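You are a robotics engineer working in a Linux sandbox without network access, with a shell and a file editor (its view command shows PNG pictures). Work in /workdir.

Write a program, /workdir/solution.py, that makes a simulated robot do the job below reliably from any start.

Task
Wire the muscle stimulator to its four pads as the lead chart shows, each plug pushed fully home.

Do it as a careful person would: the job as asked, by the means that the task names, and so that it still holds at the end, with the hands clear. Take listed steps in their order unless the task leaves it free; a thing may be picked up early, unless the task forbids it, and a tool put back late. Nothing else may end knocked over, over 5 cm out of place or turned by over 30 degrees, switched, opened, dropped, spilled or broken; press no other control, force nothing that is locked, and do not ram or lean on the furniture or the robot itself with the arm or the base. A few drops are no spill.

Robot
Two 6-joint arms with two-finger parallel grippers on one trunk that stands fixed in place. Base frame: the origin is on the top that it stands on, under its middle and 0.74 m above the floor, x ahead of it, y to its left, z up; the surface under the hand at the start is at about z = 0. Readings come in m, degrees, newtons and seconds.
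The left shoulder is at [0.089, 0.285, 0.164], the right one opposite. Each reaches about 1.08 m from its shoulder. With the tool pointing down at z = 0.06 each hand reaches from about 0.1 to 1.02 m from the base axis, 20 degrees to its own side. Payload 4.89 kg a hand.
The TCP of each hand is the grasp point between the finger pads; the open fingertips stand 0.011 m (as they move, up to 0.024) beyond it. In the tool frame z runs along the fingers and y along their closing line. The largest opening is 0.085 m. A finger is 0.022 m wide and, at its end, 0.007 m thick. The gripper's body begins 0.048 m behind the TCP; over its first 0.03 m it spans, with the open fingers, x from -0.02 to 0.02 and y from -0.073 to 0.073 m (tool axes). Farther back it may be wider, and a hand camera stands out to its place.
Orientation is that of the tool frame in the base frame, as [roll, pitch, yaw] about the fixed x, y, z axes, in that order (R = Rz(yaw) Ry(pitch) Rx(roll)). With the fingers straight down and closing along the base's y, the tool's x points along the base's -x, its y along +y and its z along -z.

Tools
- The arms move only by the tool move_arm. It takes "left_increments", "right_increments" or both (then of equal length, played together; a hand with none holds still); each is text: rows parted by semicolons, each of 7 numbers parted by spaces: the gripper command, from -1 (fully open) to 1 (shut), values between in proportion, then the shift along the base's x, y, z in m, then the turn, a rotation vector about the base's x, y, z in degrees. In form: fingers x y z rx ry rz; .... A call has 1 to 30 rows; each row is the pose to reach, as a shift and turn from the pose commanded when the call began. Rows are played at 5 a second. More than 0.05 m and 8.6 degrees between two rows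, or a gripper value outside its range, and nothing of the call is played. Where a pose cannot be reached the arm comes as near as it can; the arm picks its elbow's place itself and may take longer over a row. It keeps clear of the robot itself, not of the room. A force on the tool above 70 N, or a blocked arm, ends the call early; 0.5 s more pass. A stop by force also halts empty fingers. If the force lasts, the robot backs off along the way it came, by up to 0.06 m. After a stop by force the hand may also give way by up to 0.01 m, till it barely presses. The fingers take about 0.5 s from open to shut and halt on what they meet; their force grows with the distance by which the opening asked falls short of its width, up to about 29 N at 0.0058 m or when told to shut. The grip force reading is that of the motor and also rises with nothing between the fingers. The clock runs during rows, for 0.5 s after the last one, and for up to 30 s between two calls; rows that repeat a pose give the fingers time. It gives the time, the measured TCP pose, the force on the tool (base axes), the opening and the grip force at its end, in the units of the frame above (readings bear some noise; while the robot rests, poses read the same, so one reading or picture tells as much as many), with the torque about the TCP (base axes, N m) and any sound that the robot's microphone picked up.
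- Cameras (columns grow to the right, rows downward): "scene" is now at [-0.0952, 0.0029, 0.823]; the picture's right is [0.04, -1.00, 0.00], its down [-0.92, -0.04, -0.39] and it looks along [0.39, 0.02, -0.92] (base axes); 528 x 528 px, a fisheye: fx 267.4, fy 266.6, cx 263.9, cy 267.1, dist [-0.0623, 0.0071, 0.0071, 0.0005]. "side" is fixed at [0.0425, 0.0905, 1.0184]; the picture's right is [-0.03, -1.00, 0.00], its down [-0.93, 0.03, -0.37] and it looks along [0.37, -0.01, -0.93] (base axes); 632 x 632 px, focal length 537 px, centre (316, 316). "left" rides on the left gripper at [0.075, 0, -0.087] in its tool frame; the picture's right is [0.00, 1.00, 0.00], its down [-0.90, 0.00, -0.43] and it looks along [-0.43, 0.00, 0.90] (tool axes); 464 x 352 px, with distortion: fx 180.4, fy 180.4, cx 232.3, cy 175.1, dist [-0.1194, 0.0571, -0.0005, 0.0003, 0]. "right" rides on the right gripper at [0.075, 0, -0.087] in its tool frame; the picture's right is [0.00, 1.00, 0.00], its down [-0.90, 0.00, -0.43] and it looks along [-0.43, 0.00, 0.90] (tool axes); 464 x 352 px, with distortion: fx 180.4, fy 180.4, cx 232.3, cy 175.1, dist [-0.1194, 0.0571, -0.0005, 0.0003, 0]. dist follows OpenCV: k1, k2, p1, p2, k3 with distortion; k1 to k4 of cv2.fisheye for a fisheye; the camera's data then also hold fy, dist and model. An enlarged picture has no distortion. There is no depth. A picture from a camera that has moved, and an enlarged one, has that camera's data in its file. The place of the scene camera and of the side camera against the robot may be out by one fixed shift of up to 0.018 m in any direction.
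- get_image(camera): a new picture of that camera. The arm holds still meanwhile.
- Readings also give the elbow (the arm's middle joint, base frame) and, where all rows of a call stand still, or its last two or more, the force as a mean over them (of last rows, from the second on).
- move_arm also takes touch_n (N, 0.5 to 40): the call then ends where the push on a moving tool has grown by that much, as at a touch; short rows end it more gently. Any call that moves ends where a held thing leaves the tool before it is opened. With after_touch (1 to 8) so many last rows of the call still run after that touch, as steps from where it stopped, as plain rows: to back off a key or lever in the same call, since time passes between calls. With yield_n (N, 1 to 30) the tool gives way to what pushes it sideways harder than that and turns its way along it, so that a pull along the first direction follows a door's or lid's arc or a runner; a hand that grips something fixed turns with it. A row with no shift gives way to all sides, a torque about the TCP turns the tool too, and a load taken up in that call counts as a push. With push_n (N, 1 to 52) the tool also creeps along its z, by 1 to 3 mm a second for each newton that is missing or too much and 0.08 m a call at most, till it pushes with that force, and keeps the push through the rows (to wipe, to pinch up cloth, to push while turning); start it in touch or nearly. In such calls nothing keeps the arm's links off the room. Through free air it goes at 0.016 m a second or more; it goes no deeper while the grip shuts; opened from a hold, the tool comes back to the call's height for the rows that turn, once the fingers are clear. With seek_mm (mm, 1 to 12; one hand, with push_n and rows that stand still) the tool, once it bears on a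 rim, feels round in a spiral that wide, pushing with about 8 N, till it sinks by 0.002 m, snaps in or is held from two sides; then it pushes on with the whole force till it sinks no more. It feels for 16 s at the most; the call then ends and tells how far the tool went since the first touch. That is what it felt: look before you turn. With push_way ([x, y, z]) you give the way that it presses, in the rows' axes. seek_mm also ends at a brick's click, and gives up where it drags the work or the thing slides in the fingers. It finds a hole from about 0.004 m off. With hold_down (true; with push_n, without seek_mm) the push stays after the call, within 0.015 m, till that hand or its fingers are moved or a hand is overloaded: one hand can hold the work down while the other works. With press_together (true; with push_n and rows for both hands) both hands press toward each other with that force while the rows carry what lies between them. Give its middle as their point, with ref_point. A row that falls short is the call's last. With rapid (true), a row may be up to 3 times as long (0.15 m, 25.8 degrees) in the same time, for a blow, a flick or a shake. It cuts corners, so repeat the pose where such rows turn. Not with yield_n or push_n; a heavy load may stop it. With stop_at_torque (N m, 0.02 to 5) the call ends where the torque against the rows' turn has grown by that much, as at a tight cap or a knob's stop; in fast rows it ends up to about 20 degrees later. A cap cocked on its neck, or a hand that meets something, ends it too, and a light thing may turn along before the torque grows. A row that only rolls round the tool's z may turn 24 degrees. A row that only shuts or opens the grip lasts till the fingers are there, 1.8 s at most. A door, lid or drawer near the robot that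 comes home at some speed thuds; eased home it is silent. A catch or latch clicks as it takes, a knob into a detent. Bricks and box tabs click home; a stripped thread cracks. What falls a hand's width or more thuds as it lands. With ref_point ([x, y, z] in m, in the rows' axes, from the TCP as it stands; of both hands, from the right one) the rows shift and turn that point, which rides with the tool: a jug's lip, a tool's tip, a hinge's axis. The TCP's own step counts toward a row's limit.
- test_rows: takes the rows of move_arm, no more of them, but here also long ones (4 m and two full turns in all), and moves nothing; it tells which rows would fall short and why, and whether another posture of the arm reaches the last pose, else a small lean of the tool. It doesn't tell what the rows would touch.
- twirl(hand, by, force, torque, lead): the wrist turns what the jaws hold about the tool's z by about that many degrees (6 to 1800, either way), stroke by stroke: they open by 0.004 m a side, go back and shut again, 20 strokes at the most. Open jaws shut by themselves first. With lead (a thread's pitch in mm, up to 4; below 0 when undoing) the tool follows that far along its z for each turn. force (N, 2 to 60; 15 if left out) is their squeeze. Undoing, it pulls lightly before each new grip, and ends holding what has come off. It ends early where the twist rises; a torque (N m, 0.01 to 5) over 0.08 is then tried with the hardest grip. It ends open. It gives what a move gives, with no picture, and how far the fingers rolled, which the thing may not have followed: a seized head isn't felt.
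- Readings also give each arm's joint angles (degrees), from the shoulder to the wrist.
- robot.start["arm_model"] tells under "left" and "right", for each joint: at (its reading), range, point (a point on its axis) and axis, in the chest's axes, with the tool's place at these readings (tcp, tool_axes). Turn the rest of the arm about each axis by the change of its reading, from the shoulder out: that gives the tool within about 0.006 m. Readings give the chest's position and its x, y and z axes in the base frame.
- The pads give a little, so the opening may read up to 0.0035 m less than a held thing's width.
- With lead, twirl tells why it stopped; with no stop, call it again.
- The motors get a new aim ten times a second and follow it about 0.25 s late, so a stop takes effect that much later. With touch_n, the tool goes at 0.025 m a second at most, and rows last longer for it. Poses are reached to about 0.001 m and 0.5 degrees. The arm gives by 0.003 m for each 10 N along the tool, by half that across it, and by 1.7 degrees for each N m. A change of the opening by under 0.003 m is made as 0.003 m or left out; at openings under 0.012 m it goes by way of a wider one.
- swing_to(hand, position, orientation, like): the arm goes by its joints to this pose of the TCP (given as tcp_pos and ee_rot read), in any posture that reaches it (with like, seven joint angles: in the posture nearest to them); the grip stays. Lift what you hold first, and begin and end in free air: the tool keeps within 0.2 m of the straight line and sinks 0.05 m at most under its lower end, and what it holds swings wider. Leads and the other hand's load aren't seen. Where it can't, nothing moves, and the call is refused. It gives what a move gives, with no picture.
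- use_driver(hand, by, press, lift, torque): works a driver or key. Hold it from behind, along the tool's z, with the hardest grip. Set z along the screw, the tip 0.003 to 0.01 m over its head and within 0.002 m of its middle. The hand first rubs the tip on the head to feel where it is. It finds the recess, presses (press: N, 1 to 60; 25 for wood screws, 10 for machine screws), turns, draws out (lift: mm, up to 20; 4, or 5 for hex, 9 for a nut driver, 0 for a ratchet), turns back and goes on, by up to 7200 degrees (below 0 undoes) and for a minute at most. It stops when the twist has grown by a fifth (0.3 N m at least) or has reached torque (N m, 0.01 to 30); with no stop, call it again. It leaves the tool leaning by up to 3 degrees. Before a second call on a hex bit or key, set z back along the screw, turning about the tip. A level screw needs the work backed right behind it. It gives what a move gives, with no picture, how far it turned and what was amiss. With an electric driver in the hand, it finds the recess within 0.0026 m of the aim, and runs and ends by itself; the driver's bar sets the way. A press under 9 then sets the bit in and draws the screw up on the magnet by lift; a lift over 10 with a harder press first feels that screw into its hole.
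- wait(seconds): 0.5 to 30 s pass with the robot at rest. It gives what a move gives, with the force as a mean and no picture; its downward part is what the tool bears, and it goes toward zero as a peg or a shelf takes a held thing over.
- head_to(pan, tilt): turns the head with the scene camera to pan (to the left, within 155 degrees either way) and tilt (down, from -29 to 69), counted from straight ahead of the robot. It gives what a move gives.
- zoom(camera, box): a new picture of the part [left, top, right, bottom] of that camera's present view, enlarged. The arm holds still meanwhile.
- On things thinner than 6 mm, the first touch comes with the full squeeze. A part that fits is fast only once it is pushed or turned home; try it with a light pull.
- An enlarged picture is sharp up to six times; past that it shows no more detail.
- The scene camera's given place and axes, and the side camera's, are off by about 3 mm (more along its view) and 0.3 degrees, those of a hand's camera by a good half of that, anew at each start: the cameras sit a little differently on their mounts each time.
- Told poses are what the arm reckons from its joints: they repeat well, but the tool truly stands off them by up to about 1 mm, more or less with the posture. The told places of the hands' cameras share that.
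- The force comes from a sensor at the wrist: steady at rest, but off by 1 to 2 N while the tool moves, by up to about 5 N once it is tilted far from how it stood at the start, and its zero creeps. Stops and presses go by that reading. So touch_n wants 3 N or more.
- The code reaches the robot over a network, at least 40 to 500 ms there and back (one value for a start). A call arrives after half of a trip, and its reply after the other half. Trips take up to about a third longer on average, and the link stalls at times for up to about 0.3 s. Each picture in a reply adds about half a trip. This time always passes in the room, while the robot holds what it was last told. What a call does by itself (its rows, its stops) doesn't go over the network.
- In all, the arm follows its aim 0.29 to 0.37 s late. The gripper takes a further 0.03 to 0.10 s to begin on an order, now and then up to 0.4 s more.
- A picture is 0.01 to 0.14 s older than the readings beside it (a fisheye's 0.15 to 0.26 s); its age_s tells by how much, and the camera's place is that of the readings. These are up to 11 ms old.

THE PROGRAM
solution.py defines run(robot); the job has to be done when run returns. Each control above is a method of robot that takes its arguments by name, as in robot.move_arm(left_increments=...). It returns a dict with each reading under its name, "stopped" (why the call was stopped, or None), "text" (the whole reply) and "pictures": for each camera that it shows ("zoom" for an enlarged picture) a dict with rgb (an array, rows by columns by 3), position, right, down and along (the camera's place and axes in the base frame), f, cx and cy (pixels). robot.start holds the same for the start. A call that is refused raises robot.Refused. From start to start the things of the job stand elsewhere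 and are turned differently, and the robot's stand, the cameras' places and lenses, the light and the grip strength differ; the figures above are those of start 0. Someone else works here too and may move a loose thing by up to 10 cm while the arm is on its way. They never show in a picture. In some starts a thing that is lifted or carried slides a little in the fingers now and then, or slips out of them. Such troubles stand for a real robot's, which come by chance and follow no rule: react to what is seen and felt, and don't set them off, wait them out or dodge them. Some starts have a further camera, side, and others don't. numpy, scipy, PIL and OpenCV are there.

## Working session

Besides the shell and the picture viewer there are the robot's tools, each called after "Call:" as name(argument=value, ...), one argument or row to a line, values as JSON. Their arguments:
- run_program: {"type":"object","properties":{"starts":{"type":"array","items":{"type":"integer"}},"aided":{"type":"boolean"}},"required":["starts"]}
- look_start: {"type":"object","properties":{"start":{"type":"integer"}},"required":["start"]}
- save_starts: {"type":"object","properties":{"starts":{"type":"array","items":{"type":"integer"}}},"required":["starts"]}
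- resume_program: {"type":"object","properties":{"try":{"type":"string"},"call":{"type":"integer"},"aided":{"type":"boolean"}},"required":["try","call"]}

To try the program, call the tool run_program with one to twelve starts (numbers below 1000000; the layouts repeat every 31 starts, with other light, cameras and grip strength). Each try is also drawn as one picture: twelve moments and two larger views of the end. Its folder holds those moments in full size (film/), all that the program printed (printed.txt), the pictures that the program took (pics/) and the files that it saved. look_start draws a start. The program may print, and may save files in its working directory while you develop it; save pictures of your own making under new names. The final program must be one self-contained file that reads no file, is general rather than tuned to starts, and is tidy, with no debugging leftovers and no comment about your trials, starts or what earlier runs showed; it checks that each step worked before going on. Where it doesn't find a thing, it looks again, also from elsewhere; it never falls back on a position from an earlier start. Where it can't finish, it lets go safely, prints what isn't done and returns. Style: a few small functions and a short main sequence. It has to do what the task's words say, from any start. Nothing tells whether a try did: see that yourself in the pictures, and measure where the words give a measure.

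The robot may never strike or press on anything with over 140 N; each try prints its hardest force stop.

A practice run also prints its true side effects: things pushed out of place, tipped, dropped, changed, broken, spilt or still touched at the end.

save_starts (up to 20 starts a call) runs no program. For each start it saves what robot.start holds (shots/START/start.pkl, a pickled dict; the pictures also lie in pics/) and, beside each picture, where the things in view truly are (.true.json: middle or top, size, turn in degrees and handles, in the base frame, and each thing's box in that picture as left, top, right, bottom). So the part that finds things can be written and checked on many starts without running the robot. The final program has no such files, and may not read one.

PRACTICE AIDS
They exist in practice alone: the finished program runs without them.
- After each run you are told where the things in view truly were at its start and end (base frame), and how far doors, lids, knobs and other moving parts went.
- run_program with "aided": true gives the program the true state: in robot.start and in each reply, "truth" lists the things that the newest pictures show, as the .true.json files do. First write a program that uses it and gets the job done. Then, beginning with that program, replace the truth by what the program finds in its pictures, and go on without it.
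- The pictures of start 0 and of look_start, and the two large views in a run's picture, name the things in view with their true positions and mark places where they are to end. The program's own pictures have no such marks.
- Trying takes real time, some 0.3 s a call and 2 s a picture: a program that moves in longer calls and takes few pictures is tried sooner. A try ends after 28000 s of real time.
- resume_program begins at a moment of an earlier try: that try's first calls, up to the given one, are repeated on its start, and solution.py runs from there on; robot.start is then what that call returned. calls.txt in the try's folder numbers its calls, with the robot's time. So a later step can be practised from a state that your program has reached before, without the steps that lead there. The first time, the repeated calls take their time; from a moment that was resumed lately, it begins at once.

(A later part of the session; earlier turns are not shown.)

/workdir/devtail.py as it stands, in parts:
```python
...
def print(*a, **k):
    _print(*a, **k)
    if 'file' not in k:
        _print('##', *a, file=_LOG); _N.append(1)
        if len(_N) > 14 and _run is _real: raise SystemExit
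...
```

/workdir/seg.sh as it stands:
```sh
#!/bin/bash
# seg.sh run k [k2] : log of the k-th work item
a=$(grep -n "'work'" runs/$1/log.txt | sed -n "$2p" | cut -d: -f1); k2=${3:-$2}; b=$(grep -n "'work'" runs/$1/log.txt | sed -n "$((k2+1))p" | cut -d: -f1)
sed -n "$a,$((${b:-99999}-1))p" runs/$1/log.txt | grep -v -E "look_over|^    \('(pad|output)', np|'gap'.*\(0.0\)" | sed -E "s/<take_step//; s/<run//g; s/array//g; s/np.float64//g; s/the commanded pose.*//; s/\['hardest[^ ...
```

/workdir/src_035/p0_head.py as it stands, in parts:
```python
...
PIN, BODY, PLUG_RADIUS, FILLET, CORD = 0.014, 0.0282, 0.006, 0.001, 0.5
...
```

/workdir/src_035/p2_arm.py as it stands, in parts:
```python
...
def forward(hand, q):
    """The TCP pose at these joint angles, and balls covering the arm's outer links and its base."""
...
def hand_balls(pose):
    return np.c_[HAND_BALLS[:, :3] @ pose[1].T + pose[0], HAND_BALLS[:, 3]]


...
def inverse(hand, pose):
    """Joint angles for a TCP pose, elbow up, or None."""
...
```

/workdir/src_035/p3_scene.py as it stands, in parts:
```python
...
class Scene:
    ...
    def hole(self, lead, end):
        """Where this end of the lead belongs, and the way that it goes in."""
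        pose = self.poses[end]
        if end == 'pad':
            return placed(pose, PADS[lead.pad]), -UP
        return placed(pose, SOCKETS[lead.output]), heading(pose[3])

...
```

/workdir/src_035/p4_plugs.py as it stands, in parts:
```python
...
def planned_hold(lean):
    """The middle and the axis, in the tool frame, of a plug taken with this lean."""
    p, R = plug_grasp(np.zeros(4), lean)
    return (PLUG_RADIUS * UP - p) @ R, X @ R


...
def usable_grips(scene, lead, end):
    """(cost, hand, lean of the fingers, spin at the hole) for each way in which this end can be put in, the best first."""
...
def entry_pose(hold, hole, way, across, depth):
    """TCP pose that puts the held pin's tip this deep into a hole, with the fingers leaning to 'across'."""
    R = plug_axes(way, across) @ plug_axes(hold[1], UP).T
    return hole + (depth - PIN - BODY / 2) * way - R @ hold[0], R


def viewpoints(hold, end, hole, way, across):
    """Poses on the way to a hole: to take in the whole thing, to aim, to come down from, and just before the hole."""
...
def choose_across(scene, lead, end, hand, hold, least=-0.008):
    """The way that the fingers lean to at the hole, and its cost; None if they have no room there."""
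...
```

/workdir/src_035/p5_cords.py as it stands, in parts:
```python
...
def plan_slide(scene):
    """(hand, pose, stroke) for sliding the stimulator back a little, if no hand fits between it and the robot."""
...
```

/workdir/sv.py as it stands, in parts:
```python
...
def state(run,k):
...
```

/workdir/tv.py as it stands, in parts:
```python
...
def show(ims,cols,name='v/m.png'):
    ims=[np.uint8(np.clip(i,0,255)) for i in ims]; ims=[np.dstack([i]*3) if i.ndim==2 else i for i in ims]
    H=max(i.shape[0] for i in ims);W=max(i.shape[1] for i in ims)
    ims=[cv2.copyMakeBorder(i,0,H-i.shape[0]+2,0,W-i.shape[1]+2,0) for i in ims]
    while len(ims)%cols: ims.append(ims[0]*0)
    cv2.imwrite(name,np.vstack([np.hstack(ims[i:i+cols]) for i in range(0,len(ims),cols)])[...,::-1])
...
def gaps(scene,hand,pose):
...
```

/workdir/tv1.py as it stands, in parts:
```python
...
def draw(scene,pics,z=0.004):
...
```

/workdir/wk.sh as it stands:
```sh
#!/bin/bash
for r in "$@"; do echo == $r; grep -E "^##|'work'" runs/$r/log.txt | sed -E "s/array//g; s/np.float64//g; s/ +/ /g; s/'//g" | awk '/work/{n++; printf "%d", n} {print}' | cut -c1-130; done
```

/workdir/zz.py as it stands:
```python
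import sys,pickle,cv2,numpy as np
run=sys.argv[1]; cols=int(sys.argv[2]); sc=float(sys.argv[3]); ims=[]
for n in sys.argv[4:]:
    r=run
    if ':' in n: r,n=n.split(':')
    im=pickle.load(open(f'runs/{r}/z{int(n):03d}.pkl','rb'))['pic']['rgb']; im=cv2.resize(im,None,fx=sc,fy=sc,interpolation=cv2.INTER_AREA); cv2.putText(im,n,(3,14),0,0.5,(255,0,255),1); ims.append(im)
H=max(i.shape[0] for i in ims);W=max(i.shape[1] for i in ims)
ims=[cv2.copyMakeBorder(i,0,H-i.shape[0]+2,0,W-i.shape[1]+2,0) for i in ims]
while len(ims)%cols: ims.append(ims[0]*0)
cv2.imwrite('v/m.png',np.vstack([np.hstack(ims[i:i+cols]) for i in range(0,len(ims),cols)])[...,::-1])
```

View /workdir/v/m.png

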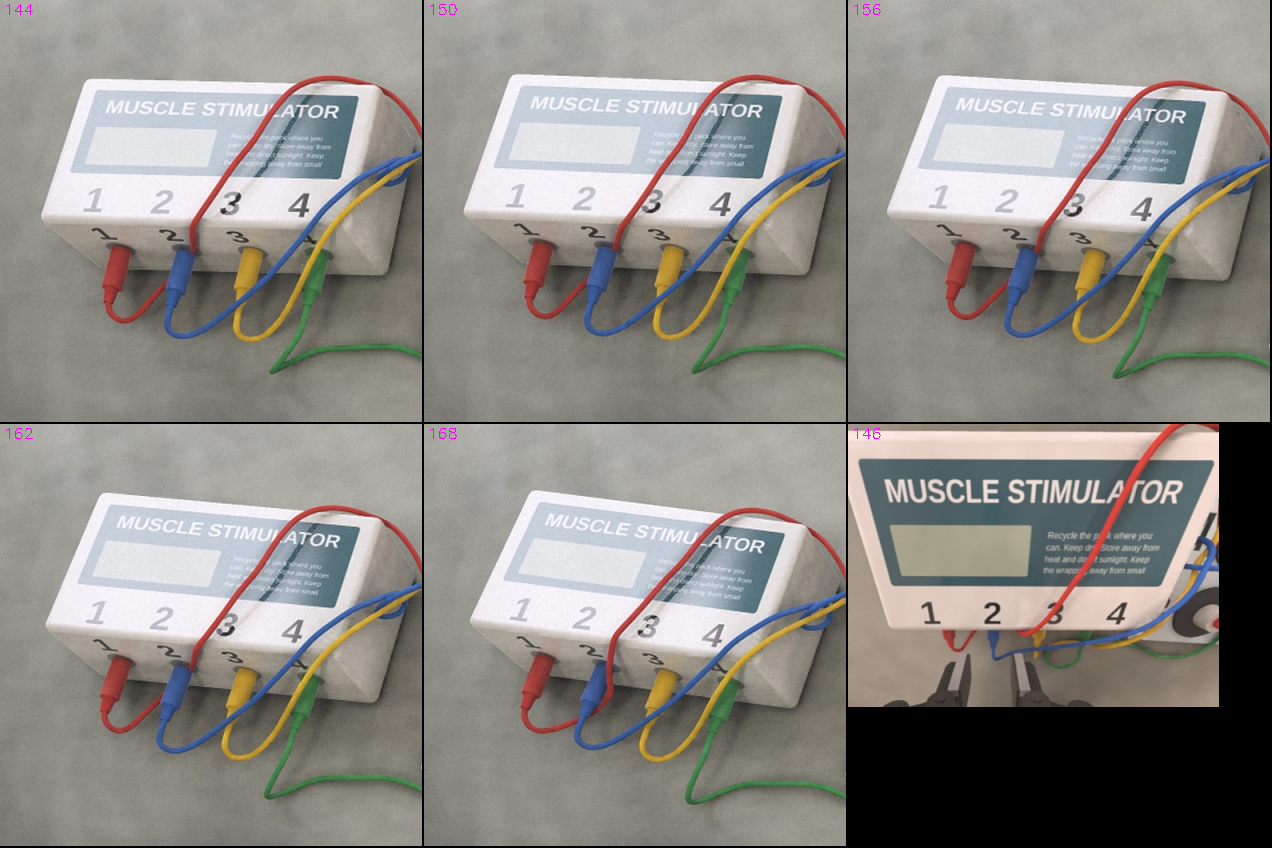

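```bash
cd /workdir; ./wk.sh 035_start14; W=170 ./seg.sh 035_start14 5 7 | grep -v -E "travel<|ease_off|let_go"
```

```text
== 035_start14
1 (work, red, [pad, output], move_lead, ([ 0.15 , 0.145, 0. , 40. ]), )
2 (work, green, [pad, output], move_lead, ([ 0.234, 0.535, 0. , 140. ]), )
3 (work, yellow, [pad, output], slide_back, ([0.332, 0.44 , 0. , 3. ]), ((0.018224104912868837),))
4 (work, yellow, [pad, output], move_lead, ([ 0.189, 0.667, 0. , 150. ]), )
5 (work, red, [pad, output], plug_in, ([ 0.183, 0.13 , 0. , 180. ]), (pad, right, 42))
## red lead: the red plug is not where it should be
6 (work, red, [pad, output], move_lead, ([ 0.357, 0.097, 0.008, 30. ]), )
7 (work, red, [pad, output], plug_in, ([ 0.312 , -0.0815, 0. , 210. ]), (pad, right, 48))
8 (work, red, [output], plug_in, ([ 0.2115, -0.0485, 0. , 230. ]), (output, left, -5))
9 (work, red, [output], push_again, ([0.301, 0.508, 0.036]), )
10 (work, red, [output], push_again, ([0.3182, 0.5134, 0.036 ]), )
11 (work, green, [pad, output], plug_in, ([ 0.1665, 0.1315, 0. , 180. ]), (pad, left, 36))
12 (work, green, [output], plug_in, ([ 0.1245, 0.0535, 0. , 140. ]), (output, right, -5))
13 (work, green, [output], push_again, ([0.3176, 0.377 , 0.036 ]), )
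14 (work, blue, [pad, output], plug_in, ([ 0.267 , -0.0665, 0. , 200. ]), (pad, right, 48))
15 (work, blue, [output], plug_in, ([ 0.261 , -0.0125, 0. , 240. ]), (output, left, -5))
16 (work, yellow, [pad, output], move_lead, ([ 0.6495, 0.049 , 0. , 80. ]), )
17 (work, yellow, [pad, output], plug_in, ([ 0.357 , -0.0305, 0. , 160. ]), (pad, left, 48))
18 (work, yellow, [output], plug_in, ([ 0.258 , 0.0085, 0. , 230. ]), (output, left, -5))
 ('work', 'red', ['pad', 'output'], 'plug_in', ([ 0.183, 0.13 , 0. , 180. ]), ('pad', 'right', 42))
128 z034 look<sight<pick_plug right real 506
129 t336 come_down<pick_plug<plug_in r [0.2033 0.1293 0.0437] [180, -42, -180] F [0.6, -1.3, 0.5] w 0.0258 0.2 
130 t338 come_down<pick_plug<plug_in r [0.1958 0.129 0.0267] [180, -42, -180] F [1.8, -1.8, 3.5] w 0.0258 0.2 
131 z035 look<pick_plug<plug_in right real 512
 ('plug', 0.22, ([ 2.577 , -2.7259, -4.8093, -13.5293, 1.7535, -0.0896]))
## red lead: the red plug is not where it should be
 ('landing', 'right', ([ 0.357, 0.097, 0.008, 30. ]), (180, 0), (0.18072243571180083), (([ 0.14, -0.09, 0. , 15. ]), -90))
 ('state', {'red': [], 'blue': [], 'yellow': [], 'green': []})
 ('work', 'red', ['pad', 'output'], 'move_lead', ([ 0.357, 0.097, 0.008, 30. ]), '')
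141 z039 look<sight<pinch right real 534
142 t362 come_down<pinch<move_lead r [0.358 0.0982 0.0528] [-180, 0, -150] F [-0.1, 0.1, 0.1] w 0.0201 0.2 
143 t364 come_down<pinch<move_lead r [0.3576 0.0979 0.0322] [-180, 0, -150] F [-0.2, -1.3, 5.3] w 0.0201 0.1 
144 z040 look<pinch<move_lead right real 537
145 t366 grip<take<pinch r [0.3577 0.0978 0.0322] [180, 0, -150] F [-0.3, -0.8, 5.8] w 0.0027 40.8 
146 t367 pinch<move_lead r [0.3574 0.0977 0.0349] [180, 0, -150] F [0.4, 0.2, 0.2] w 0.0027 41.5 
147 t369 move_lead r [0.3579 0.0976 0.2115] [180, 0, -150] F [0.4, -0.1, -0.1] w 0.0027 40.3 
148 t371 move_lead r [0.3579 0.0977 0.3849] [180, 0, -150] F [0.1, 0.7, -0.7] w 0.0027 40.8 
149 t373 move_lead r [0.3575 0.0976 0.5292] [180, 0, -150] F [0.0, 0.1, -0.2] w 0.0023 40.8 
150 t378 move_lead r [ 0.1396 -0.0903 0.3592] [-180, 0, -75] F [0.2, 0.4, -0.4] w 0.0027 41.0 
151 t382 move_lead r [ 0.4683 -0.0018 0.0341] [180, 0, -75] F [-0.3, 0.3, 0.6] w 0.0027 40.7 
 ('state', {'red': [], 'blue': [], 'yellow': [], 'green': []})
 ('work', 'red', ['pad', 'output'], 'plug_in', ([ 0.312 , -0.0815, 0. , 210. ]), ('pad', 'right', 48))
161 z044 look<sight<pick_plug right real 587
162 t403 come_down<pick_plug<plug_in r [ 0.3324 -0.0723 0.0426] [-180, -48, -150] F [0.7, -0.6, -0.2] w 0.0255 0.1 
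163 t406 come_down<pick_plug<plug_in r [ 0.3249 -0.0765 0.0244] [-180, -48, -150] F [1.3, -1.2, 1.2] w 0.0255 0.0 
164 z045 look<pick_plug<plug_in right real 591
 ('plug', 0.99, ([-1.326 , -0.6002, -1.3252, 2.1073, -0.8943, -0.0006]))
 ('hold', ([-0.0047, 0. , 0.0241]), ([0.6819, 0. , 0.7314]))
165 t407 grip<take<pick_plug r [ 0.3249 -0.0764 0.0246] [-180, -48, -150] F [0.6, -1.1, 1.3] w 0.0122 40.7 
166 t409 pick_plug<plug_in r [ 0.3245 -0.0764 0.1046] [-180, -48, -150] F [0.0, -1.2, -0.9] w 0.0122 40.8 
167 z046 look<check_hold<pick_plug right real 596
 ('plug', 0.69, ([ 0.322 , -0.7325, -0.1795, -0.005 , -0.3016, -0.026 ]))
 ('aside', 0.73, 0.93, 0.3)
169 z047 look<carry<plug_in right real 603
 ('flat', (0.93), ([ 0.272 , 0.1968, -0.0005, 2.8405, -0.0798, -0.1111]))
170 t414 take_aim<plug_in r [0.223 0.2221 0.1106] [-180, 43, -120] F [1.1, 0.2, 0.0] w 0.0122 40.5 
171 z048 look<take_aim<plug_in right real 608
 ('flat', (0.92), ([ 0.2718, 0.1971, 0.0004, 2.9566, -0.0441, -0.0937]))
172 z049 look<check_hold<plug_in right real 609
 ('plug', 0.55, ([-0.5741, -0.223 , -0.1214, -0.0078, -0.1526, -0.2311]))
 ('aside', 1.16, 1.11, -0.6)
173 t416 plug_in r [0.2234 0.2226 0.0759] [180, 43, -120] F [1.4, 0.0, 0.5] w 0.0122 40.7 
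174 z050 look<cord_in_gap<shed_cords right real 612
175 t418 find_hole<plug_in r [0.2235 0.2222 0.0726] [180, 43, -120] F [1.6, -0.8, 0.3] w 0.0122 41.1 
176 t421 find_hole<plug_in r [0.224 0.2224 0.066 ] [-180, 43, -120] F [3.7, -0.7, 4.3] w 0.0122 40.8 
 ('peck', (0, 0), 4.5, (([-0.0049, 0.0011, 0.024 ]), ([0.6819, 0. , 0.7314])))
177 t424 push<push_home<plug_in r [0.2238 0.2222 0.0551] [-180, 44, -120] F [2.3, 1.1, 1.6] w 0.0118 40.9 ['heard: snap'] row 12 (right hand): TOUCH; the
 ('pushed', 15.2, ([ 1.2414, -0.4666, 0.4589]))
 ('state', {'red': ['pad'], 'blue': [], 'yellow': [], 'green': []})
```

```bash
cd /workdir; W=170 ./seg.sh 035_start14 8 10 | grep -v -E "travel<|ease_off|let_go|'flat'|'plug'| z[0-9]" | tail -n +8; W=170 ./seg.sh 035_start14 12 13 | grep -E "work|peck|push|bear|brace<"
```

```text
197 t465 take_aim<plug_in l [0.2748 0.5058 0.1212] [150, 4, 3] F [-0.9, 0.0, 0.0] w 0.0118 41.0 
 ('aside', 1.47, 1.42, -0.9)
200 t467 plug_in l [0.2383 0.5029 0.0524] [150, 4, 3] F [-1.2, 0.4, 0.2] w 0.0118 40.8 
201 t468 find_hole<plug_in l [0.2476 0.5035 0.0524] [150, 4, 3] F [-0.6, -0.4, 0.1] w 0.0118 40.5 
202 t471 find_hole<plug_in l [0.2553 0.5043 0.0525] [150, 4, 3] F [2.3, -0.8, -0.6] w 0.0118 40.9 row 10 (left hand): TOUCH; the 
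 ('peck', (0, 0), 5.1, (([0.0073, 0.0014, 0.0169]), ([ 0.9966, 0. , -0.083 ])))
205 t481 brace<push_home<plug_in r [0.3687 0.3397 0.1093] [-145, 45, -75] F [1.3, -0.7, -0.1] w 0.0118 0.1 
206 t484 bear_down<push_home<plug_in r [0.3623 0.3424 0.0928] [-142, 47, -72] F [-13.8, 3.2, 44.9] w 0.0129 14.0 
207 t487 push<push_home<plug_in l [0.2664 0.5078 0.0526] [150, 4, 3] F [1.8, 5.1, 0.4] w 0.0118 40.4 oF [-11.5, 7.6, 47.8] row 12 (left hand): TOUCH; the 
 ('pushed', 16.5, ([ 2.5147, -2.3131, -1.3989]))
208 t489 grip<push_home<plug_in l [0.2661 0.5077 0.0525] [150, 4, 3] F [-0.7, -0.6, 1.2] w 0.0171 0.0 oF [-13.1, 3.5, 48.8] 
209 t490 grip<push_home<plug_in l [0.2661 0.5076 0.0526] [150, 4, 3] F [-1.2, -0.2, 1.0] w 0.0118 41.1 oF [-13.2, 2.9, 49.0] 
210 t493 bear_down<push_home<plug_in r [0.363 0.3425 0.0927] [-141, 47, -71] F [-14.1, 5.6, 50.8] w 0.0129 13.2 
211 t495 push<push_home<plug_in l [0.2725 0.5113 0.0528] [151, 5, 3] F [-17.9, 15.8, 0.0] w 0.0118 41.2 oF [-11.5, 7.3, 50.7] 
212 t496 push<push_home<plug_in l [0.2709 0.5103 0.0528] [151, 5, 3] F [-0.4, 5.4, 0.6] w 0.0118 40.9 oF [-9.0, 8.6, 50.0] 
 ('pushed', 21.1, ([ 7.0801, -4.0808, -2.396 ]))
213 t498 grip<push_home<plug_in l [0.2708 0.5102 0.0527] [151, 5, 3] F [0.1, 0.5, 0.6] w 0.0171 0.2 oF [-10.6, 5.7, 50.8] 
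214 t500 grip<push_home<plug_in l [0.2707 0.5104 0.0529] [151, 5, 3] F [-0.9, 1.2, 0.3] w 0.0118 40.4 oF [-10.8, 5.6, 50.8] 
215 t502 bear_down<push_home<plug_in r [0.3637 0.3427 0.0925] [-141, 47, -72] F [-11.8, 3.2, 49.4] w 0.0129 13.6 
216 t504 push<push_home<plug_in l [0.2774 0.5139 0.0532] [151, 6, 2] F [-19.1, 14.9, 1.3] w 0.0118 40.8 oF [-12.7, 1.7, 50.4] 
217 t505 push<push_home<plug_in l [0.2768 0.5132 0.0529] [151, 5, 2] F [-0.7, 6.5, -0.2] w 0.0118 40.9 oF [-10.4, 4.7, 48.9] 
 ('pushed', 26.9, ([12.9367, -6.1952, -3.2405]))
 ('seat', 'red', 0.74, 5.3, 0.2)
 ('state', {'red': ['pad', 'output'], 'blue': [], 'yellow': [], 'green': []})
 ('work', 'red', ['output'], 'push_again', ([0.301, 0.508, 0.036]), '')
233 t546 take_aim<push_again l [0.2925 0.5061 0.1238] [180, 5, 0] F [0.4, 0.2, 0.4] w 0.0262 0.1 
235 t547 push_again l [0.28 0.5063 0.0953] [180, 5, 0] F [-0.3, 0.8, 0.0] w 0.0262 0.1 
236 t550 push_again l [0.2767 0.5065 0.0548] [180, 5, 0] F [0.7, 0.4, 0.4] w 0.0262 0.1 
237 t551 grip<push_again l [0.2767 0.5066 0.0548] [180, 5, 0] F [0.3, 0.9, 0.7] w 0.0118 40.1 
240 t563 brace<push_home<push_again r [0.3712 0.3384 0.1093] [145, -45, 105] F [0.8, -0.6, 0.2] w 0.0122 0.1 
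241 t566 bear_down<push_home<push_again r [0.3654 0.3414 0.0929] [142, -47, 108] F [-14.1, 3.3, 43.7] w 0.0129 14.3 
242 t568 push<push_home<push_again l [0.2826 0.5085 0.0548] [-180, 5, 0] F [3.1, 3.6, 0.2] w 0.0118 40.9 oF [-13.2, 5.2, 47.3] row 8 (left hand): TOUCH; the c
 ('pushed', 14.8, ([ 0.8107, -2.0732, 0.481 ]))
243 t570 grip<push_home<push_again l [0.2823 0.5063 0.0554] [-180, 5, 0] F [0.0, 0.6, 0.1] w 0.0175 0.0 oF [0.0, 8.7, 49.4] row 1 (right hand): the held thing left the to
244 t572 grip<push_home<push_again l [0.2821 0.5078 0.0561] [-180, 5, 0] F [0.0, 6.3, 0.0] w 0.0122 41.1 oF [1.2, 8.7, 49.1] 
245 t574 bear_down<push_home<push_again r [0.3707 0.3422 0.0919] [139, -47, 109] F [0.4, 9.2, 50.6] w 0.0148 10.9 oF [-0.8, 6.0, -0.1] 
246 t577 push<push_home<push_again l [0.2897 0.5107 0.0557] [-179, 6, 0] F [-16.2, 16.2, 1.2] w 0.0118 41.1 oF [-0.4, 5.5, 51.2] 
247 t578 push<push_home<push_again l [0.2898 0.511 0.0557] [-179, 6, 0] F [0.0, 1.0, 0.0] w 0.0118 40.5 oF [0.6, 6.0, 51.2] 
 ('pushed', 21.7, ([ 7.7024, -4.7918, 0.0144]))
248 t579 grip<push_home<push_again l [0.2889 0.5109 0.0561] [-179, 6, 0] F [0.3, -0.4, 0.0] w 0.0175 0.1 oF [0.7, 5.5, 51.1] 
249 t580 grip<push_home<push_again l [0.2889 0.511 0.0561] [-179, 6, 0] F [-0.1, 0.6, 1.5] w 0.0122 40.9 oF [0.9, 5.7, 51.0] 
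250 t583 bear_down<push_home<push_again r [0.371 0.3412 0.0921] [140, -47, 109] F [0.5, 5.9, 49.4] w 0.0144 13.0 
251 t585 push<push_home<push_again l [0.2962 0.5137 0.0555] [-178, 7, -1] F [-14.9, 13.2, 0.5] w 0.0122 40.6 oF [0.0, 5.2, 50.9] 
252 t586 push<push_home<push_again l [0.2963 0.5139 0.0556] [-178, 7, -1] F [-0.1, 1.0, 1.9] w 0.0122 40.5 oF [0.1, 5.7, 51.2] 
 ('pushed', 27.8, ([13.8241, -7.7457, 0.6672]))
 ('seat', 'red', 0.74, 5.0, 0.23)
 ('state', {'red': ['pad', 'output'], 'blue': [], 'yellow': [], 'green': []})
 ('work', 'red', ['output'], 'push_again', ([0.3182, 0.5134, 0.036 ]), '')
269 t629 take_aim<push_again l [0.3106 0.5131 0.1236] [-175, 5, -6] F [0.9, 0.4, 0.1] w 0.0262 0.0 
271 t630 push_again l [0.2977 0.512 0.0945] [-175, 5, -6] F [0.7, -0.1, 0.8] w 0.0262 0.1 
272 t632 push_again l [0.2943 0.5158 0.055 ] [-175, 5, -6] F [0.3, 0.8, 0.4] w 0.0262 0.0 
273 t634 grip<push_again l [0.2941 0.5157 0.0549] [-175, 4, -6] F [-1.2, 1.0, 0.6] w 0.0118 40.9 
276 t644 brace<push_home<push_again r [0.3782 0.3366 0.1096] [126, 8, 176] F [1.1, -0.9, 0.8] w 0.0118 0.0 
277 t647 bear_down<push_home<push_again r [0.3791 0.3342 0.0888] [124, 9, 175] F [0.5, -9.0, 46.4] w 0.0171 12.4 
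278 t649 push<push_home<push_again l [0.3009 0.5152 0.055 ] [-175, 5, -6] F [2.9, 3.4, 0.2] w 0.0118 40.7 oF [-0.1, -9.4, 49.9] ['heard: snap'] row 9 (left hand): TOUCH; 
 ('pushed', 15.3, ([ 1.2613, -0.5861, 0.1564]))
 ('state', {'red': ['pad', 'output'], 'blue': [], 'yellow': [], 'green': []})
 ('work', 'green', ['output'], 'plug_in', ([ 0.1245, 0.0535, 0. , 140. ]), ('output', 'right', -5))
 ('peck', (0, 0), 0.2, (([0.0074, 0.002 , 0.021 ]), ([ 0.997 , 0. , -0.0771])))
 ('peck', (0, 1.6), 3.6, (([0.0074, 0.002 , 0.021 ]), ([ 0.997 , 0. , -0.0771])))
340 t772 travel<brace<push_home l [0.3789 0.3112 0.3383] [-177, -9, -130] F [-1.2, -0.2, 0.4] w 0.0118 0.0 
341 t774 travel<brace<push_home l [0.3807 0.4233 0.2366] [-178, -11, -97] F [-0.1, -0.7, 0.3] w 0.0118 0.1 
342 t776 travel<brace<push_home l [0.3806 0.4231 0.2356] [-177, -11, -102] F [-0.2, 0.2, 1.2] w 0.0118 0.0 
343 t779 travel<brace<push_home l [0.4129 0.5016 0.1743] [167, -8, -179] F [0.1, 0.4, 0.2] w 0.0118 0.1 
344 t781 brace<push_home<plug_in l [0.4048 0.5146 0.1161] [167, -8, -179] F [0.5, 1.0, 0.1] w 0.0118 0.1 
345 t784 bear_down<push_home<plug_in l [0.4054 0.5137 0.0973] [166, -7, -179] F [-12.3, -6.5, 43.1] w 0.0103 4.7 
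346 t787 push<push_home<plug_in r [0.2853 0.3749 0.0535] [-155, 4, -6] F [-1.4, -6.3, -1.0] w 0.0122 40.8 oF [-13.4, -7.9, 48.1] row 13 (right hand): TOUCH; the
 ('pushed', 16.0, ([1.9771, 3.4393, 0.9844]))
347 t790 grip<push_home<plug_in r [0.2851 0.375 0.0538] [-155, 4, -5] F [0.5, 0.4, 0.3] w 0.0171 0.0 oF [-12.6, -7.7, 47.5] 
348 t791 grip<push_home<plug_in r [0.2851 0.3749 0.0536] [-155, 4, -5] F [0.0, 0.0, 1.1] w 0.0122 40.8 oF [-12.7, -7.9, 47.4] 
349 t793 bear_down<push_home<plug_in l [0.406 0.5133 0.097 ] [166, -7, -179] F [-12.1, -8.5, 49.5] w 0.0103 5.9 
350 t796 push<push_home<plug_in r [0.2892 0.3731 0.0538] [-156, 5, -5] F [-17.8, -14.2, 2.3] w 0.0122 41.2 oF [-10.5, -7.9, 49.6] 
351 t796 push<push_home<plug_in r [0.2879 0.3741 0.0534] [-156, 4, -6] F [-1.5, -9.3, 0.0] w 0.0122 41.0 oF [-10.8, -7.2, 49.0] 
 ('pushed', 18.7, ([4.6827, 4.0642, 0.8633]))
352 t798 grip<push_home<plug_in r [0.2879 0.3743 0.0536] [-156, 4, -6] F [0.8, 0.7, 0.7] w 0.0171 0.1 oF [-10.9, -7.5, 49.5] 
353 t800 grip<push_home<plug_in r [0.2877 0.3741 0.0533] [-155, 4, -6] F [0.1, -0.4, 1.3] w 0.0118 40.7 oF [-10.5, -7.1, 49.0] 
354 t802 bear_down<push_home<plug_in l [0.4065 0.5135 0.097 ] [166, -7, -179] F [-12.0, -8.2, 49.9] w 0.0103 5.7 
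355 t804 push<push_home<plug_in r [0.2926 0.3713 0.0534] [-156, 5, -5] F [-16.5, -13.6, 2.1] w 0.0118 40.9 oF [-11.0, -7.7, 49.4] 
356 t805 push<push_home<plug_in r [0.2918 0.3716 0.0532] [-156, 5, -5] F [0.0, -8.3, -0.6] w 0.0118 40.3 oF [-10.2, -7.1, 49.0] 
 ('pushed', 22.6, ([8.5669, 5.8608, 0.5255]))
357 t807 grip<let_go<push_home r [0.2917 0.3719 0.0534] [-156, 5, -5] F [0.7, 0.2, 1.0] w 0.0262 0.0 oF [-10.2, -7.5, 49.2] 
358 t809 let_go<push_home<plug_in r [0.2939 0.353 0.1709] [-155, 5, -5] F [1.5, 0.2, 0.0] w 0.0262 0.0 oF [-9.8, -7.4, 49.0] 
 ('work', 'green', ['output'], 'push_again', ([0.3176, 0.377 , 0.036 ]), '')
369 t838 travel<carry<push_again r [0.2218 0.2892 0.3758] [-175, 7, -28] F [0.3, 0.6, 0.7] w 0.0262 0.1 
370 t840 travel<carry<push_again r [0.3325 0.3613 0.1966] [-170, 4, -2] F [0.1, 0.2, 0.5] w 0.0262 0.0 
371 z095 look<carry<push_again right real 1087
372 t843 take_aim<push_again r [0.3084 0.3738 0.1254] [-170, 4, -2] F [0.4, 0.3, 0.6] w 0.0262 0.0 
373 z096 look<take_aim<push_again right real 1090
374 t844 push_again r [0.2951 0.3664 0.0968] [-170, 4, -2] F [0.3, 0.2, 0.0] w 0.0262 0.2 
375 t847 push_again r [0.2918 0.3731 0.0575] [-170, 4, -2] F [0.3, 0.4, 1.0] w 0.0262 0.0 
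376 t848 grip<push_again r [0.2917 0.3731 0.0574] [-170, 4, -2] F [0.2, 0.8, 1.0] w 0.0122 40.9 
377 t853 travel<brace<push_home l [0.4249 0.4076 0.2984] [-174, -8, 91] F [0.1, 0.8, 0.7] w 0.0118 0.0 
378 t855 travel<brace<push_home l [0.425 0.5116 0.174 ] [-166, -5, 89] F [0.4, 0.4, -0.3] w 0.0118 0.1 
379 t857 brace<push_home<push_again l [0.4098 0.517 0.116 ] [-166, -5, 89] F [0.1, 0.9, 0.2] w 0.0118 0.1 
380 t859 bear_down<push_home<push_again l [0.4152 0.5178 0.0964] [-166, -4, 90] F [4.0, -3.0, 48.0] w 0.0103 3.9 
381 t862 push<push_home<push_again r [0.2981 0.3729 0.0575] [-170, 5, -2] F [-0.8, 0.5, 1.0] w 0.0122 40.7 oF [3.0, -0.3, 51.5] ['heard: snap'] row 10 (right hand): TOUCH
 ('pushed', 14.1, ([ 0.1197, -0.4341, -0.2891]))
382 t863 grip<let_go<push_home r [0.2982 0.3729 0.0575] [-170, 4, -2] F [0.5, 0.4, 0.4] w 0.0255 0.0 oF [3.0, -0.1, 51.2] 
383 t866 let_go<push_home<push_again r [0.3018 0.3636 0.1771] [-170, 4, -2] F [0.3, 0.4, -0.1] w 0.0255 0.2 oF [2.9, -0.2, 51.4] 
```

```bash
cd /workdir; W=170 ./seg.sh 035_start20 14 16 | grep -E "work|peck|push|bear|brace<|seat|take_aim" | grep -v travel; python zz.py 035_start20 3 0.8 99 100 101 105 111 151
```

```text
 ('work', 'blue', ['output'], 'plug_in', ([ 0.528 , -0.0305, 0. , 310. ]), ('output', 'right', -20))
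310 t741 take_aim<plug_in r [0.2326 0.4541 0.1233] [-154, 18, 16] F [-0.3, 0.4, 0.5] w 0.0115 28.9 
311 z100 look<take_aim<plug_in right real 933
 ('peck', (0, 0), 3.4, (([ 0.0176, -0.0012, 0.0151]), ([ 0.9406, 0. , -0.3394])))
318 t757 brace<push_home<plug_in l [0.3291 0.5301 0.1146] [-147, -11, 87] F [-0.7, 0.4, 0.1] w 0.0115 0.0 
319 t759 bear_down<push_home<plug_in l [0.3319 0.5304 0.0926] [-146, -11, 86] F [-2.6, -2.5, 40.4] w 0.0137 9.6 
320 t762 push<push_home<plug_in r [0.2147 0.4517 0.0555] [-154, 18, 16] F [0.4, 1.6, -0.7] w 0.0115 28.4 oF [0.3, -2.8, 39.7] row 10 (right hand): TOUCH; the
 ('pushed', 8.3, ([-5.7425, -0.3157, -0.4791]))
321 t764 grip<push_home<plug_in r [0.2145 0.4515 0.0552] [-154, 18, 15] F [-0.9, 0.2, 1.0] w 0.0164 0.1 oF [0.3, -2.6, 39.8] 
322 t765 grip<push_home<plug_in r [0.2145 0.4515 0.0553] [-154, 18, 15] F [0.0, 0.2, 0.4] w 0.0115 29.1 oF [0.0, -2.6, 39.8] 
323 t768 bear_down<push_home<plug_in l [0.3319 0.5304 0.0926] [-146, -11, 86] F [0.1, -2.4, 40.1] w 0.0137 10.9 
324 t770 push<push_home<plug_in r [0.2162 0.4522 0.0552] [-154, 18, 15] F [-0.8, -0.8, 1.3] w 0.0115 28.8 oF [0.9, -2.7, 39.8] row 9 (right hand): TOUCH; the 
 ('pushed', 10.0, ([-4.0364, -0.2073, -0.2602]))
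325 t772 grip<push_home<plug_in r [0.2159 0.4514 0.0555] [-154, 18, 15] F [-1.1, 0.9, 2.3] w 0.0167 0.1 oF [0.7, -2.8, 39.9] 
326 t773 grip<push_home<plug_in r [0.2157 0.4514 0.0552] [-154, 18, 15] F [-1.8, 0.0, 2.2] w 0.0115 29.0 oF [1.1, -2.8, 39.6] 
327 t776 bear_down<push_home<plug_in l [0.332 0.5305 0.0926] [-146, -11, 87] F [0.1, -2.8, 42.5] w 0.0137 10.6 
328 t779 push<push_home<plug_in r [0.2187 0.4517 0.0552] [-154, 19, 14] F [-27.2, -9.0, 4.6] w 0.0115 28.6 oF [0.9, -2.8, 42.7] 
329 t780 push<push_home<plug_in r [0.2184 0.4509 0.0556] [-154, 18, 15] F [0.3, 1.8, 0.8] w 0.0115 27.9 oF [0.8, -2.9, 42.6] 
 ('pushed', 11.9, ([-2.1042, 1.0257, -1.1515]))
330 t781 grip<let_go<push_home r [0.2173 0.4506 0.0552] [-154, 19, 15] F [-0.3, 0.8, 1.1] w 0.0256 0.2 oF [0.9, -2.5, 42.6] 
331 t783 let_go<push_home<plug_in r [0.2372 0.4338 0.133 ] [-154, 19, 15] F [-0.6, 0.6, -0.1] w 0.0256 0.0 oF [0.6, -2.6, 43.0] 
341 z105 look<check_seats<survey scene real 998
 ('seat', 'blue', 0.82, 4.8, 0.38)
 ('work', 'blue', ['output'], 'push_again', ([0.2442, 0.4611, 0.036 ]), '')
344 z106 look<carry<push_again right real 1006
345 t820 take_aim<push_again r [0.2343 0.4513 0.123 ] [-154, 18, 17] F [0.3, 0.2, 0.5] w 0.0256 0.1 
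346 z107 look<take_aim<push_again right real 1009
347 t821 push_again r [0.2328 0.4356 0.0892] [-154, 18, 17] F [0.1, 0.8, 0.7] w 0.0256 0.1 
348 t824 push_again r [0.2169 0.4491 0.0558] [-154, 18, 16] F [-2.6, -0.1, 4.1] w 0.0256 0.4 
349 t825 grip<push_again r [0.2164 0.4492 0.0552] [-154, 18, 17] F [-2.0, -0.1, 2.9] w 0.0115 28.7 
352 t834 brace<push_home<push_again l [0.3308 0.5344 0.1149] [145, 0, -90] F [0.3, 0.6, 0.4] w 0.0121 0.1 
353 t838 bear_down<push_home<push_again l [0.3341 0.5349 0.0903] [144, 0, -90] F [1.4, -0.1, 36.0] w 0.0167 10.8 
354 t840 push<push_home<push_again r [0.2171 0.4494 0.055 ] [-154, 18, 16] F [-1.8, 2.4, 0.7] w 0.0115 28.5 oF [-0.2, -0.7, 42.9] row 7 (right hand): TOUCH; the 
 ('pushed', 9.0, ([-4.991 , 0.0465, 0.0382]))
355 t841 grip<push_home<push_again r [0.2169 0.4486 0.0555] [-154, 18, 17] F [-1.7, 0.1, 1.9] w 0.0167 0.1 oF [0.0, -0.5, 43.0] 
356 t843 grip<push_home<push_again r [0.217 0.4484 0.055 ] [-154, 18, 17] F [-0.3, -0.8, 2.2] w 0.0115 29.3 oF [0.3, -1.0, 43.0] 
357 t845 bear_down<push_home<push_again l [0.3342 0.5349 0.0902] [144, 0, -90] F [2.6, -0.9, 42.5] w 0.0167 11.6 
358 t848 push<push_home<push_again r [0.2177 0.4492 0.0555] [-154, 18, 16] F [-1.8, 1.4, 1.7] w 0.0115 28.9 oF [2.9, -0.8, 42.1] row 9 (right hand): TOUCH; the 
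 ('pushed', 9.7, ([-4.3449, 0.0286, -0.64 ]))
359 t849 grip<push_home<push_again r [0.2173 0.4491 0.0552] [-154, 18, 16] F [-2.3, -0.1, 2.0] w 0.0167 0.1 oF [3.1, -0.8, 42.1] 
360 t850 grip<push_home<push_again r [0.2175 0.4488 0.0553] [-154, 18, 17] F [-3.8, -2.0, 1.3] w 0.0115 28.4 oF [2.8, -0.6, 42.3] 
361 t853 bear_down<push_home<push_again l [0.3342 0.535 0.0902] [144, 0, -90] F [3.0, -1.2, 42.7] w 0.0167 11.4 
362 t856 push<push_home<push_again r [0.2216 0.4489 0.0555] [-155, 18, 16] F [-25.6, -12.8, 5.8] w 0.0115 29.1 oF [3.6, -0.7, 41.6] 
363 t857 push<push_home<push_again r [0.2217 0.4486 0.0555] [-155, 18, 16] F [-1.9, 2.9, 1.1] w 0.0115 28.4 oF [3.8, -0.8, 41.9] 
 ('pushed', 13.6, ([-0.3996, 1.5005, -1.1837]))
364 t858 grip<let_go<push_home r [0.2209 0.4489 0.0553] [-155, 18, 16] F [-3.2, 1.2, 2.3] w 0.0256 0.2 oF [3.8, -0.9, 41.7] 
365 t860 let_go<push_home<push_again r [0.2407 0.4312 0.1681] [-154, 18, 16] F [-0.1, 0.3, 0.2] w 0.0256 0.1 oF [3.8, -0.8, 41.9] 
375 z111 look<check_seats<survey scene real 1075
 ('seat', 'blue', 0.81, 2.0, 0.76)
 ('work', 'blue', ['output'], 'push_again', ([0.2462, 0.4611, 0.036 ]), '')
378 z112 look<carry<push_again right real 1095
379 t907 take_aim<push_again r [0.236 0.4495 0.1227] [-154, 18, 18] F [-0.5, 0.0, 1.1] w 0.0256 0.0 
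380 z113 look<take_aim<push_again right real 1097
381 t909 push_again r [0.2391 0.4339 0.0893] [-154, 18, 18] F [-0.4, 0.3, 0.5] w 0.0256 0.0 
382 t911 push_again r [0.2335 0.4392 0.077 ] [-154, 18, 18] F [-0.5, 0.6, 1.1] w 0.0256 0.0 row 6 (right hand): TOUCH; the 
390 z117 look<check_seats<survey scene real 1109
 ('seat', 'blue', 0.82, 2.0, 0.78)
```

View /workdir/v/m.png

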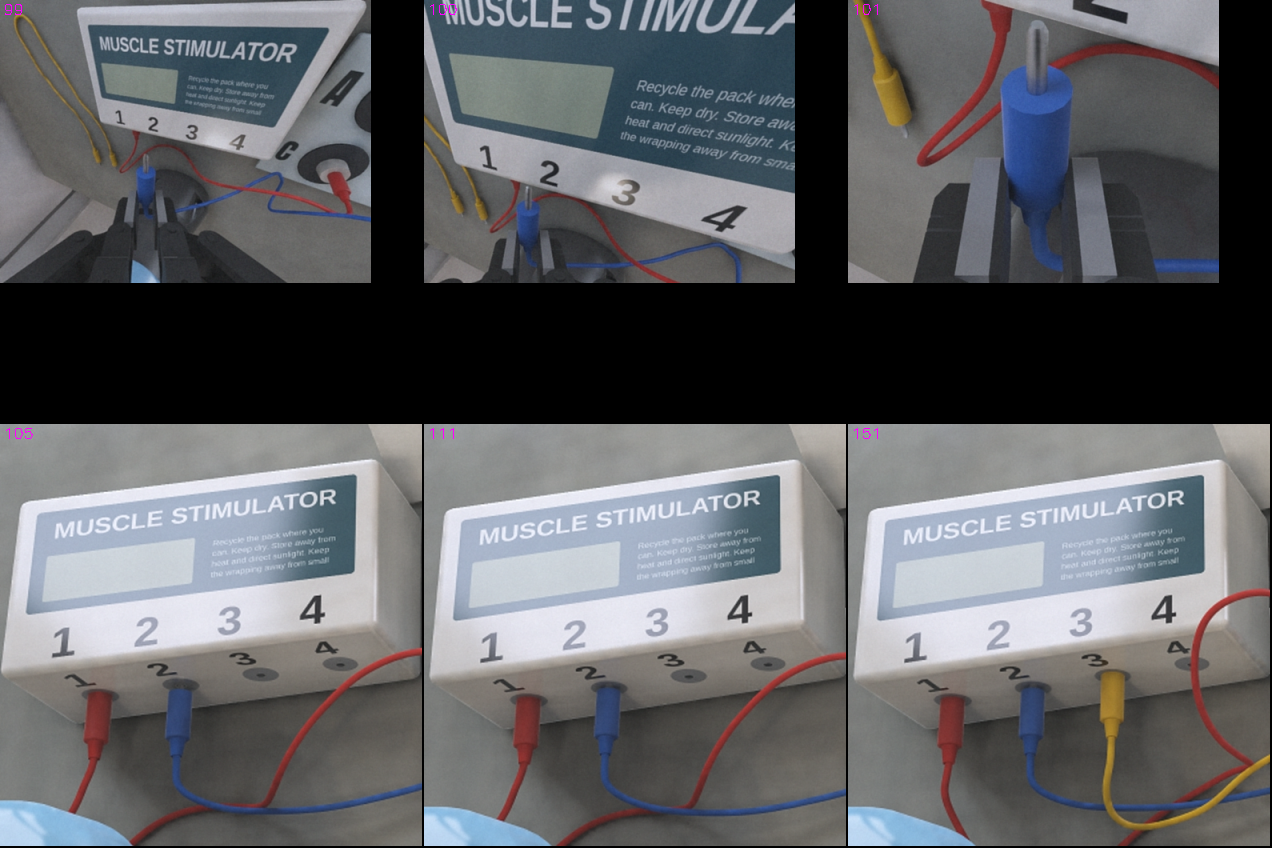

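```bash
cd /workdir; W=170 ./seg.sh 035_start20 1 | head -20; cat > q.py <<'E'
from sv import *
np.set_printoptions(precision=3,suppress=True)
sc,pics=state('035_start20',14)
print(sc.poses)
l=sc.leads[1]
for g in usable_grips(sc,l,'output'):
    c,hand,lean,fin=g; hold=planned_hold(lean); ac,_=choose_across(sc,l,'output',hand,hold); hole,way=sc.hole(l,'output')
    print(round(c,4),hand,lean,ac,[gaps(sc,hand,p) for p in (viewpoints(hold,'output',hole,way,ac)[-1],entry_pose(hold,hole,way,ac,PIN))])
print(planned_hold(-20),planned_hold(-12),planned_hold(7))
for p,e in (([0.2187,0.4517,0.0552],[-154,19,14]),([0.2147,0.4517,0.0555],[-154,18,16]),([0.2335,0.4392,0.077],[-154,18,18])):
    pose=np.array(p),Rotation.from_euler('xyz',e,degrees=True).as_matrix(); print(gaps(sc,'right',pose))
    b=hand_balls(pose); tree,top=sc.obstacles[1]; print(((np.hypot(tree.query(b[:, :2])[0], np.maximum(b[:, 2] - top, 0)) - b[:, 3])*1e3).round())
E
python q.py
```

```text
 ('work', 'red', ['pad', 'output'], 'slide_back', ([0.286, 0.446, 0. , 6. ]), ((0.028264640978537144),))
25 t49 travel<slide_back r [0.1992 0.2923 0.4386] [-161, 26, -55] F [-0.3, -0.2, 0.5] w 0.0 23.4 
26 t53 travel<slide_back r [0.1907 0.3647 0.0696] [-120, -3, 2] F [0.8, 0.7, 1.6] w 0.0 23.7 
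27 t56 slide_back r [0.1915 0.4172 0.0425] [-120, -3, 2] F [1.0, -0.2, 1.6] w 0.0 24.0 
28 t59 slide_back r [0.2114 0.4193 0.0416] [-120, -2, 2] F [0.8, 0.6, 1.3] w 0.0 23.6 row 9 (right hand): the arm was blocked; 
29 t62 slide_back r [0.2336 0.4239 0.0471] [-120, -2, 2] F [-9.2, -1.1, 2.5] w 0.0 19.1 
## red lead: the right arm did not get there: None
30 t64 grip<let_go<withdraw r [0.234 0.4239 0.047 ] [-120, -2, 2] F [1.0, 0.4, 1.0] w 0.0259 0.1 
31 t66 let_go<withdraw r [0.2401 0.3795 0.1391] [-120, -3, 2] F [0.6, 0.3, 0.1] w 0.0259 0.1 
32 t71 travel<park<withdraw r [0.1631 0.1726 0.5545] [-172, 23, -72] F [0.8, 0.7, 0.4] w 0.0259 0.1 
33 t75 travel<park<withdraw r [-0.0393 -0.2133 0.6717] [-180, 0, -100] F [-0.2, -0.4, -0.4] w 0.0259 0.0 
 ('landing', 'right', ([ 0.1395, 0.1405, 0. , 170. ]), (0, 0), (0.03706593224052058), (([ 0.14, 0.06, 0. , -15. ]), 180))
 ('state', {'red': [], 'blue': [], 'yellow': [], 'green': []})
{'pad': array([0.278, 0.218, 0.   , 0.   ]), 'output': array([0.3  , 0.448, 0.   , 6.   ])}
0.0205 right -20 [-0.044  0.42  -0.906] [([65, 55, 59, 125, 60, -123], [389, 53, 13, 14, 82, 108, 96, 20, 127, 119, 567, 331, 156, 16, 6]), ([63, 57, 56, 123, 60, -125], [386, 53, 3, -7, 84, 109, 98, 19, 133, 114, 577, 332, 156, 41, 16])]
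(array([0.018, 0.   , 0.015]), array([ 0.94 ,  0.   , -0.342])) (array([0.012, 0.   , 0.018]), array([ 0.978,  0.   , -0.208])) (array([0.006, 0.   , 0.02 ]), array([0.993, 0.   , 0.122]))
([63, 57, 56, 122, 59, -124], [387, 54, 3, -6, 84, 109, 97, 20, 134, 113, 578, 332, 156, 41, 17])
[ 21.  33.  17.  10.  -0.  -6.   2.  21.  32.  17.  10.   8.  22.  42.  14.  51.  22.  26.  60. 101.]
([63, 57, 56, 121, 60, -126], [387, 54, 6, -4, 85, 110, 98, 20, 136, 115, 579, 332, 156, 38, 15])
[ 25.  36.  21.  14.   2.  -4.   3.  26.  37.  22.  14.  12.  24.  43.  16.  53.  24.  27.  61. 102.]
([62, 55, 56, 117, 59, -130], [398, 76, 28, -3, 95, 116, 95, 41, 159, 101, 579, 333, 157, 52, 25])
[  7.  18.   3.  -3.   0.  12.  24.   9.  20.   5.  10.  25.  44.  64.  37.  74.  39.  48.  83. 123.]
```

```bash
cd /workdir; cat > q.py <<'E'
from sv import *
np.set_printoptions(precision=3,suppress=True)
sc,pics=state('035_start20',1)
print(sc.poses)
for p,e in (([0.1907,0.3647,0.0696],[-120,-3,2]),([0.1915,0.4172,0.0425],[-120,-3,2]),([0.2114,0.4193,0.0416],[-120,-2,2]),([0.2336,0.4239,0.0471],[-120,-2,2])):
    pose=np.array(p),Rotation.from_euler('xyz',e,degrees=True).as_matrix(); print(gaps(sc,'right',pose))
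    print(forward('right',inverse('right',pose))[1][:7])
print(plan_slide(sc))
show([draw(sc,pics)],1)
E
python q.py; sed -n 24,32p runs/035_start20/calls.txt | cut -c1-600; ls runs/035_start20 | head -20
```

```text
{'pad': array([0.254, 0.21 , 0.   , 0.   ]), 'output': array([0.286, 0.446, 0.   , 6.   ])}
([64, 49, 100, 207, 67, -107], [483, 53, 77, 36, 35, 23, 366, 237, 102, 17, 12])
[[0.192 0.155 0.19  0.045]
 [0.18  0.131 0.148 0.045]
 [0.168 0.106 0.106 0.045]
 [0.225 0.078 0.106 0.045]
 [0.263 0.06  0.106 0.045]
 [0.3   0.042 0.106 0.045]
 [0.288 0.048 0.106 0.045]]
([66, 56, 90, 203, 69, -106], [430, 26, 77, -1, 12, 11, 418, 243, 105, 3, -4])
[[0.192 0.208 0.163 0.045]
 [0.182 0.183 0.121 0.045]
 [0.171 0.159 0.079 0.045]
 [0.229 0.133 0.079 0.045]
 [0.267 0.116 0.079 0.045]
 [0.305 0.099 0.079 0.045]
 [0.293 0.104 0.079 0.045]]
([64, 56, 88, 202, 67, -106], [428, 25, 58, -5, 12, 8, 425, 245, 107, 20, 7])
[[0.214 0.21  0.163 0.045]
 [0.203 0.185 0.121 0.045]
 [0.191 0.161 0.078 0.045]
 [0.249 0.133 0.078 0.045]
 [0.286 0.115 0.078 0.045]
 [0.323 0.097 0.078 0.045]
 [0.312 0.103 0.078 0.045]]
([63, 57, 87, 200, 66, -107], [423, 30, 36, -16, 19, 12, 434, 248, 109, 40, 18])
[[0.237 0.214 0.168 0.045]
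 [0.224 0.19  0.126 0.045]
 [0.212 0.166 0.084 0.045]
 [0.268 0.136 0.084 0.045]
 [0.305 0.117 0.084 0.045]
 [0.342 0.098 0.084 0.045]
 [0.331 0.104 0.084 0.045]]
('right', (array([0.191, 0.416, 0.039]), array([[ 0.999,  0.052, -0.004],
       [ 0.029, -0.497,  0.867],
       [ 0.044, -0.866, -0.498]])), np.float64(0.028264640978537144))
24 41.7 s zoom
25 48.8 s move_arm
26 53.2 s move_arm
27 56.5 s move_arm
28 59.0 s move_arm
29 62.1 s move_arm
30 63.8 s move_arm
31 65.9 s move_arm
32 71.0 s move_arm
calls.txt
film
film.png
log.txt
pics
printed.txt
solution.py
z001.pkl
z002.pkl
z003.pkl
z004.pkl
z005.pkl
z006.pkl
z007.pkl
z008.pkl
z009.pkl
z010.pkl
z011.pkl
z012.pkl
z013.pkl
```

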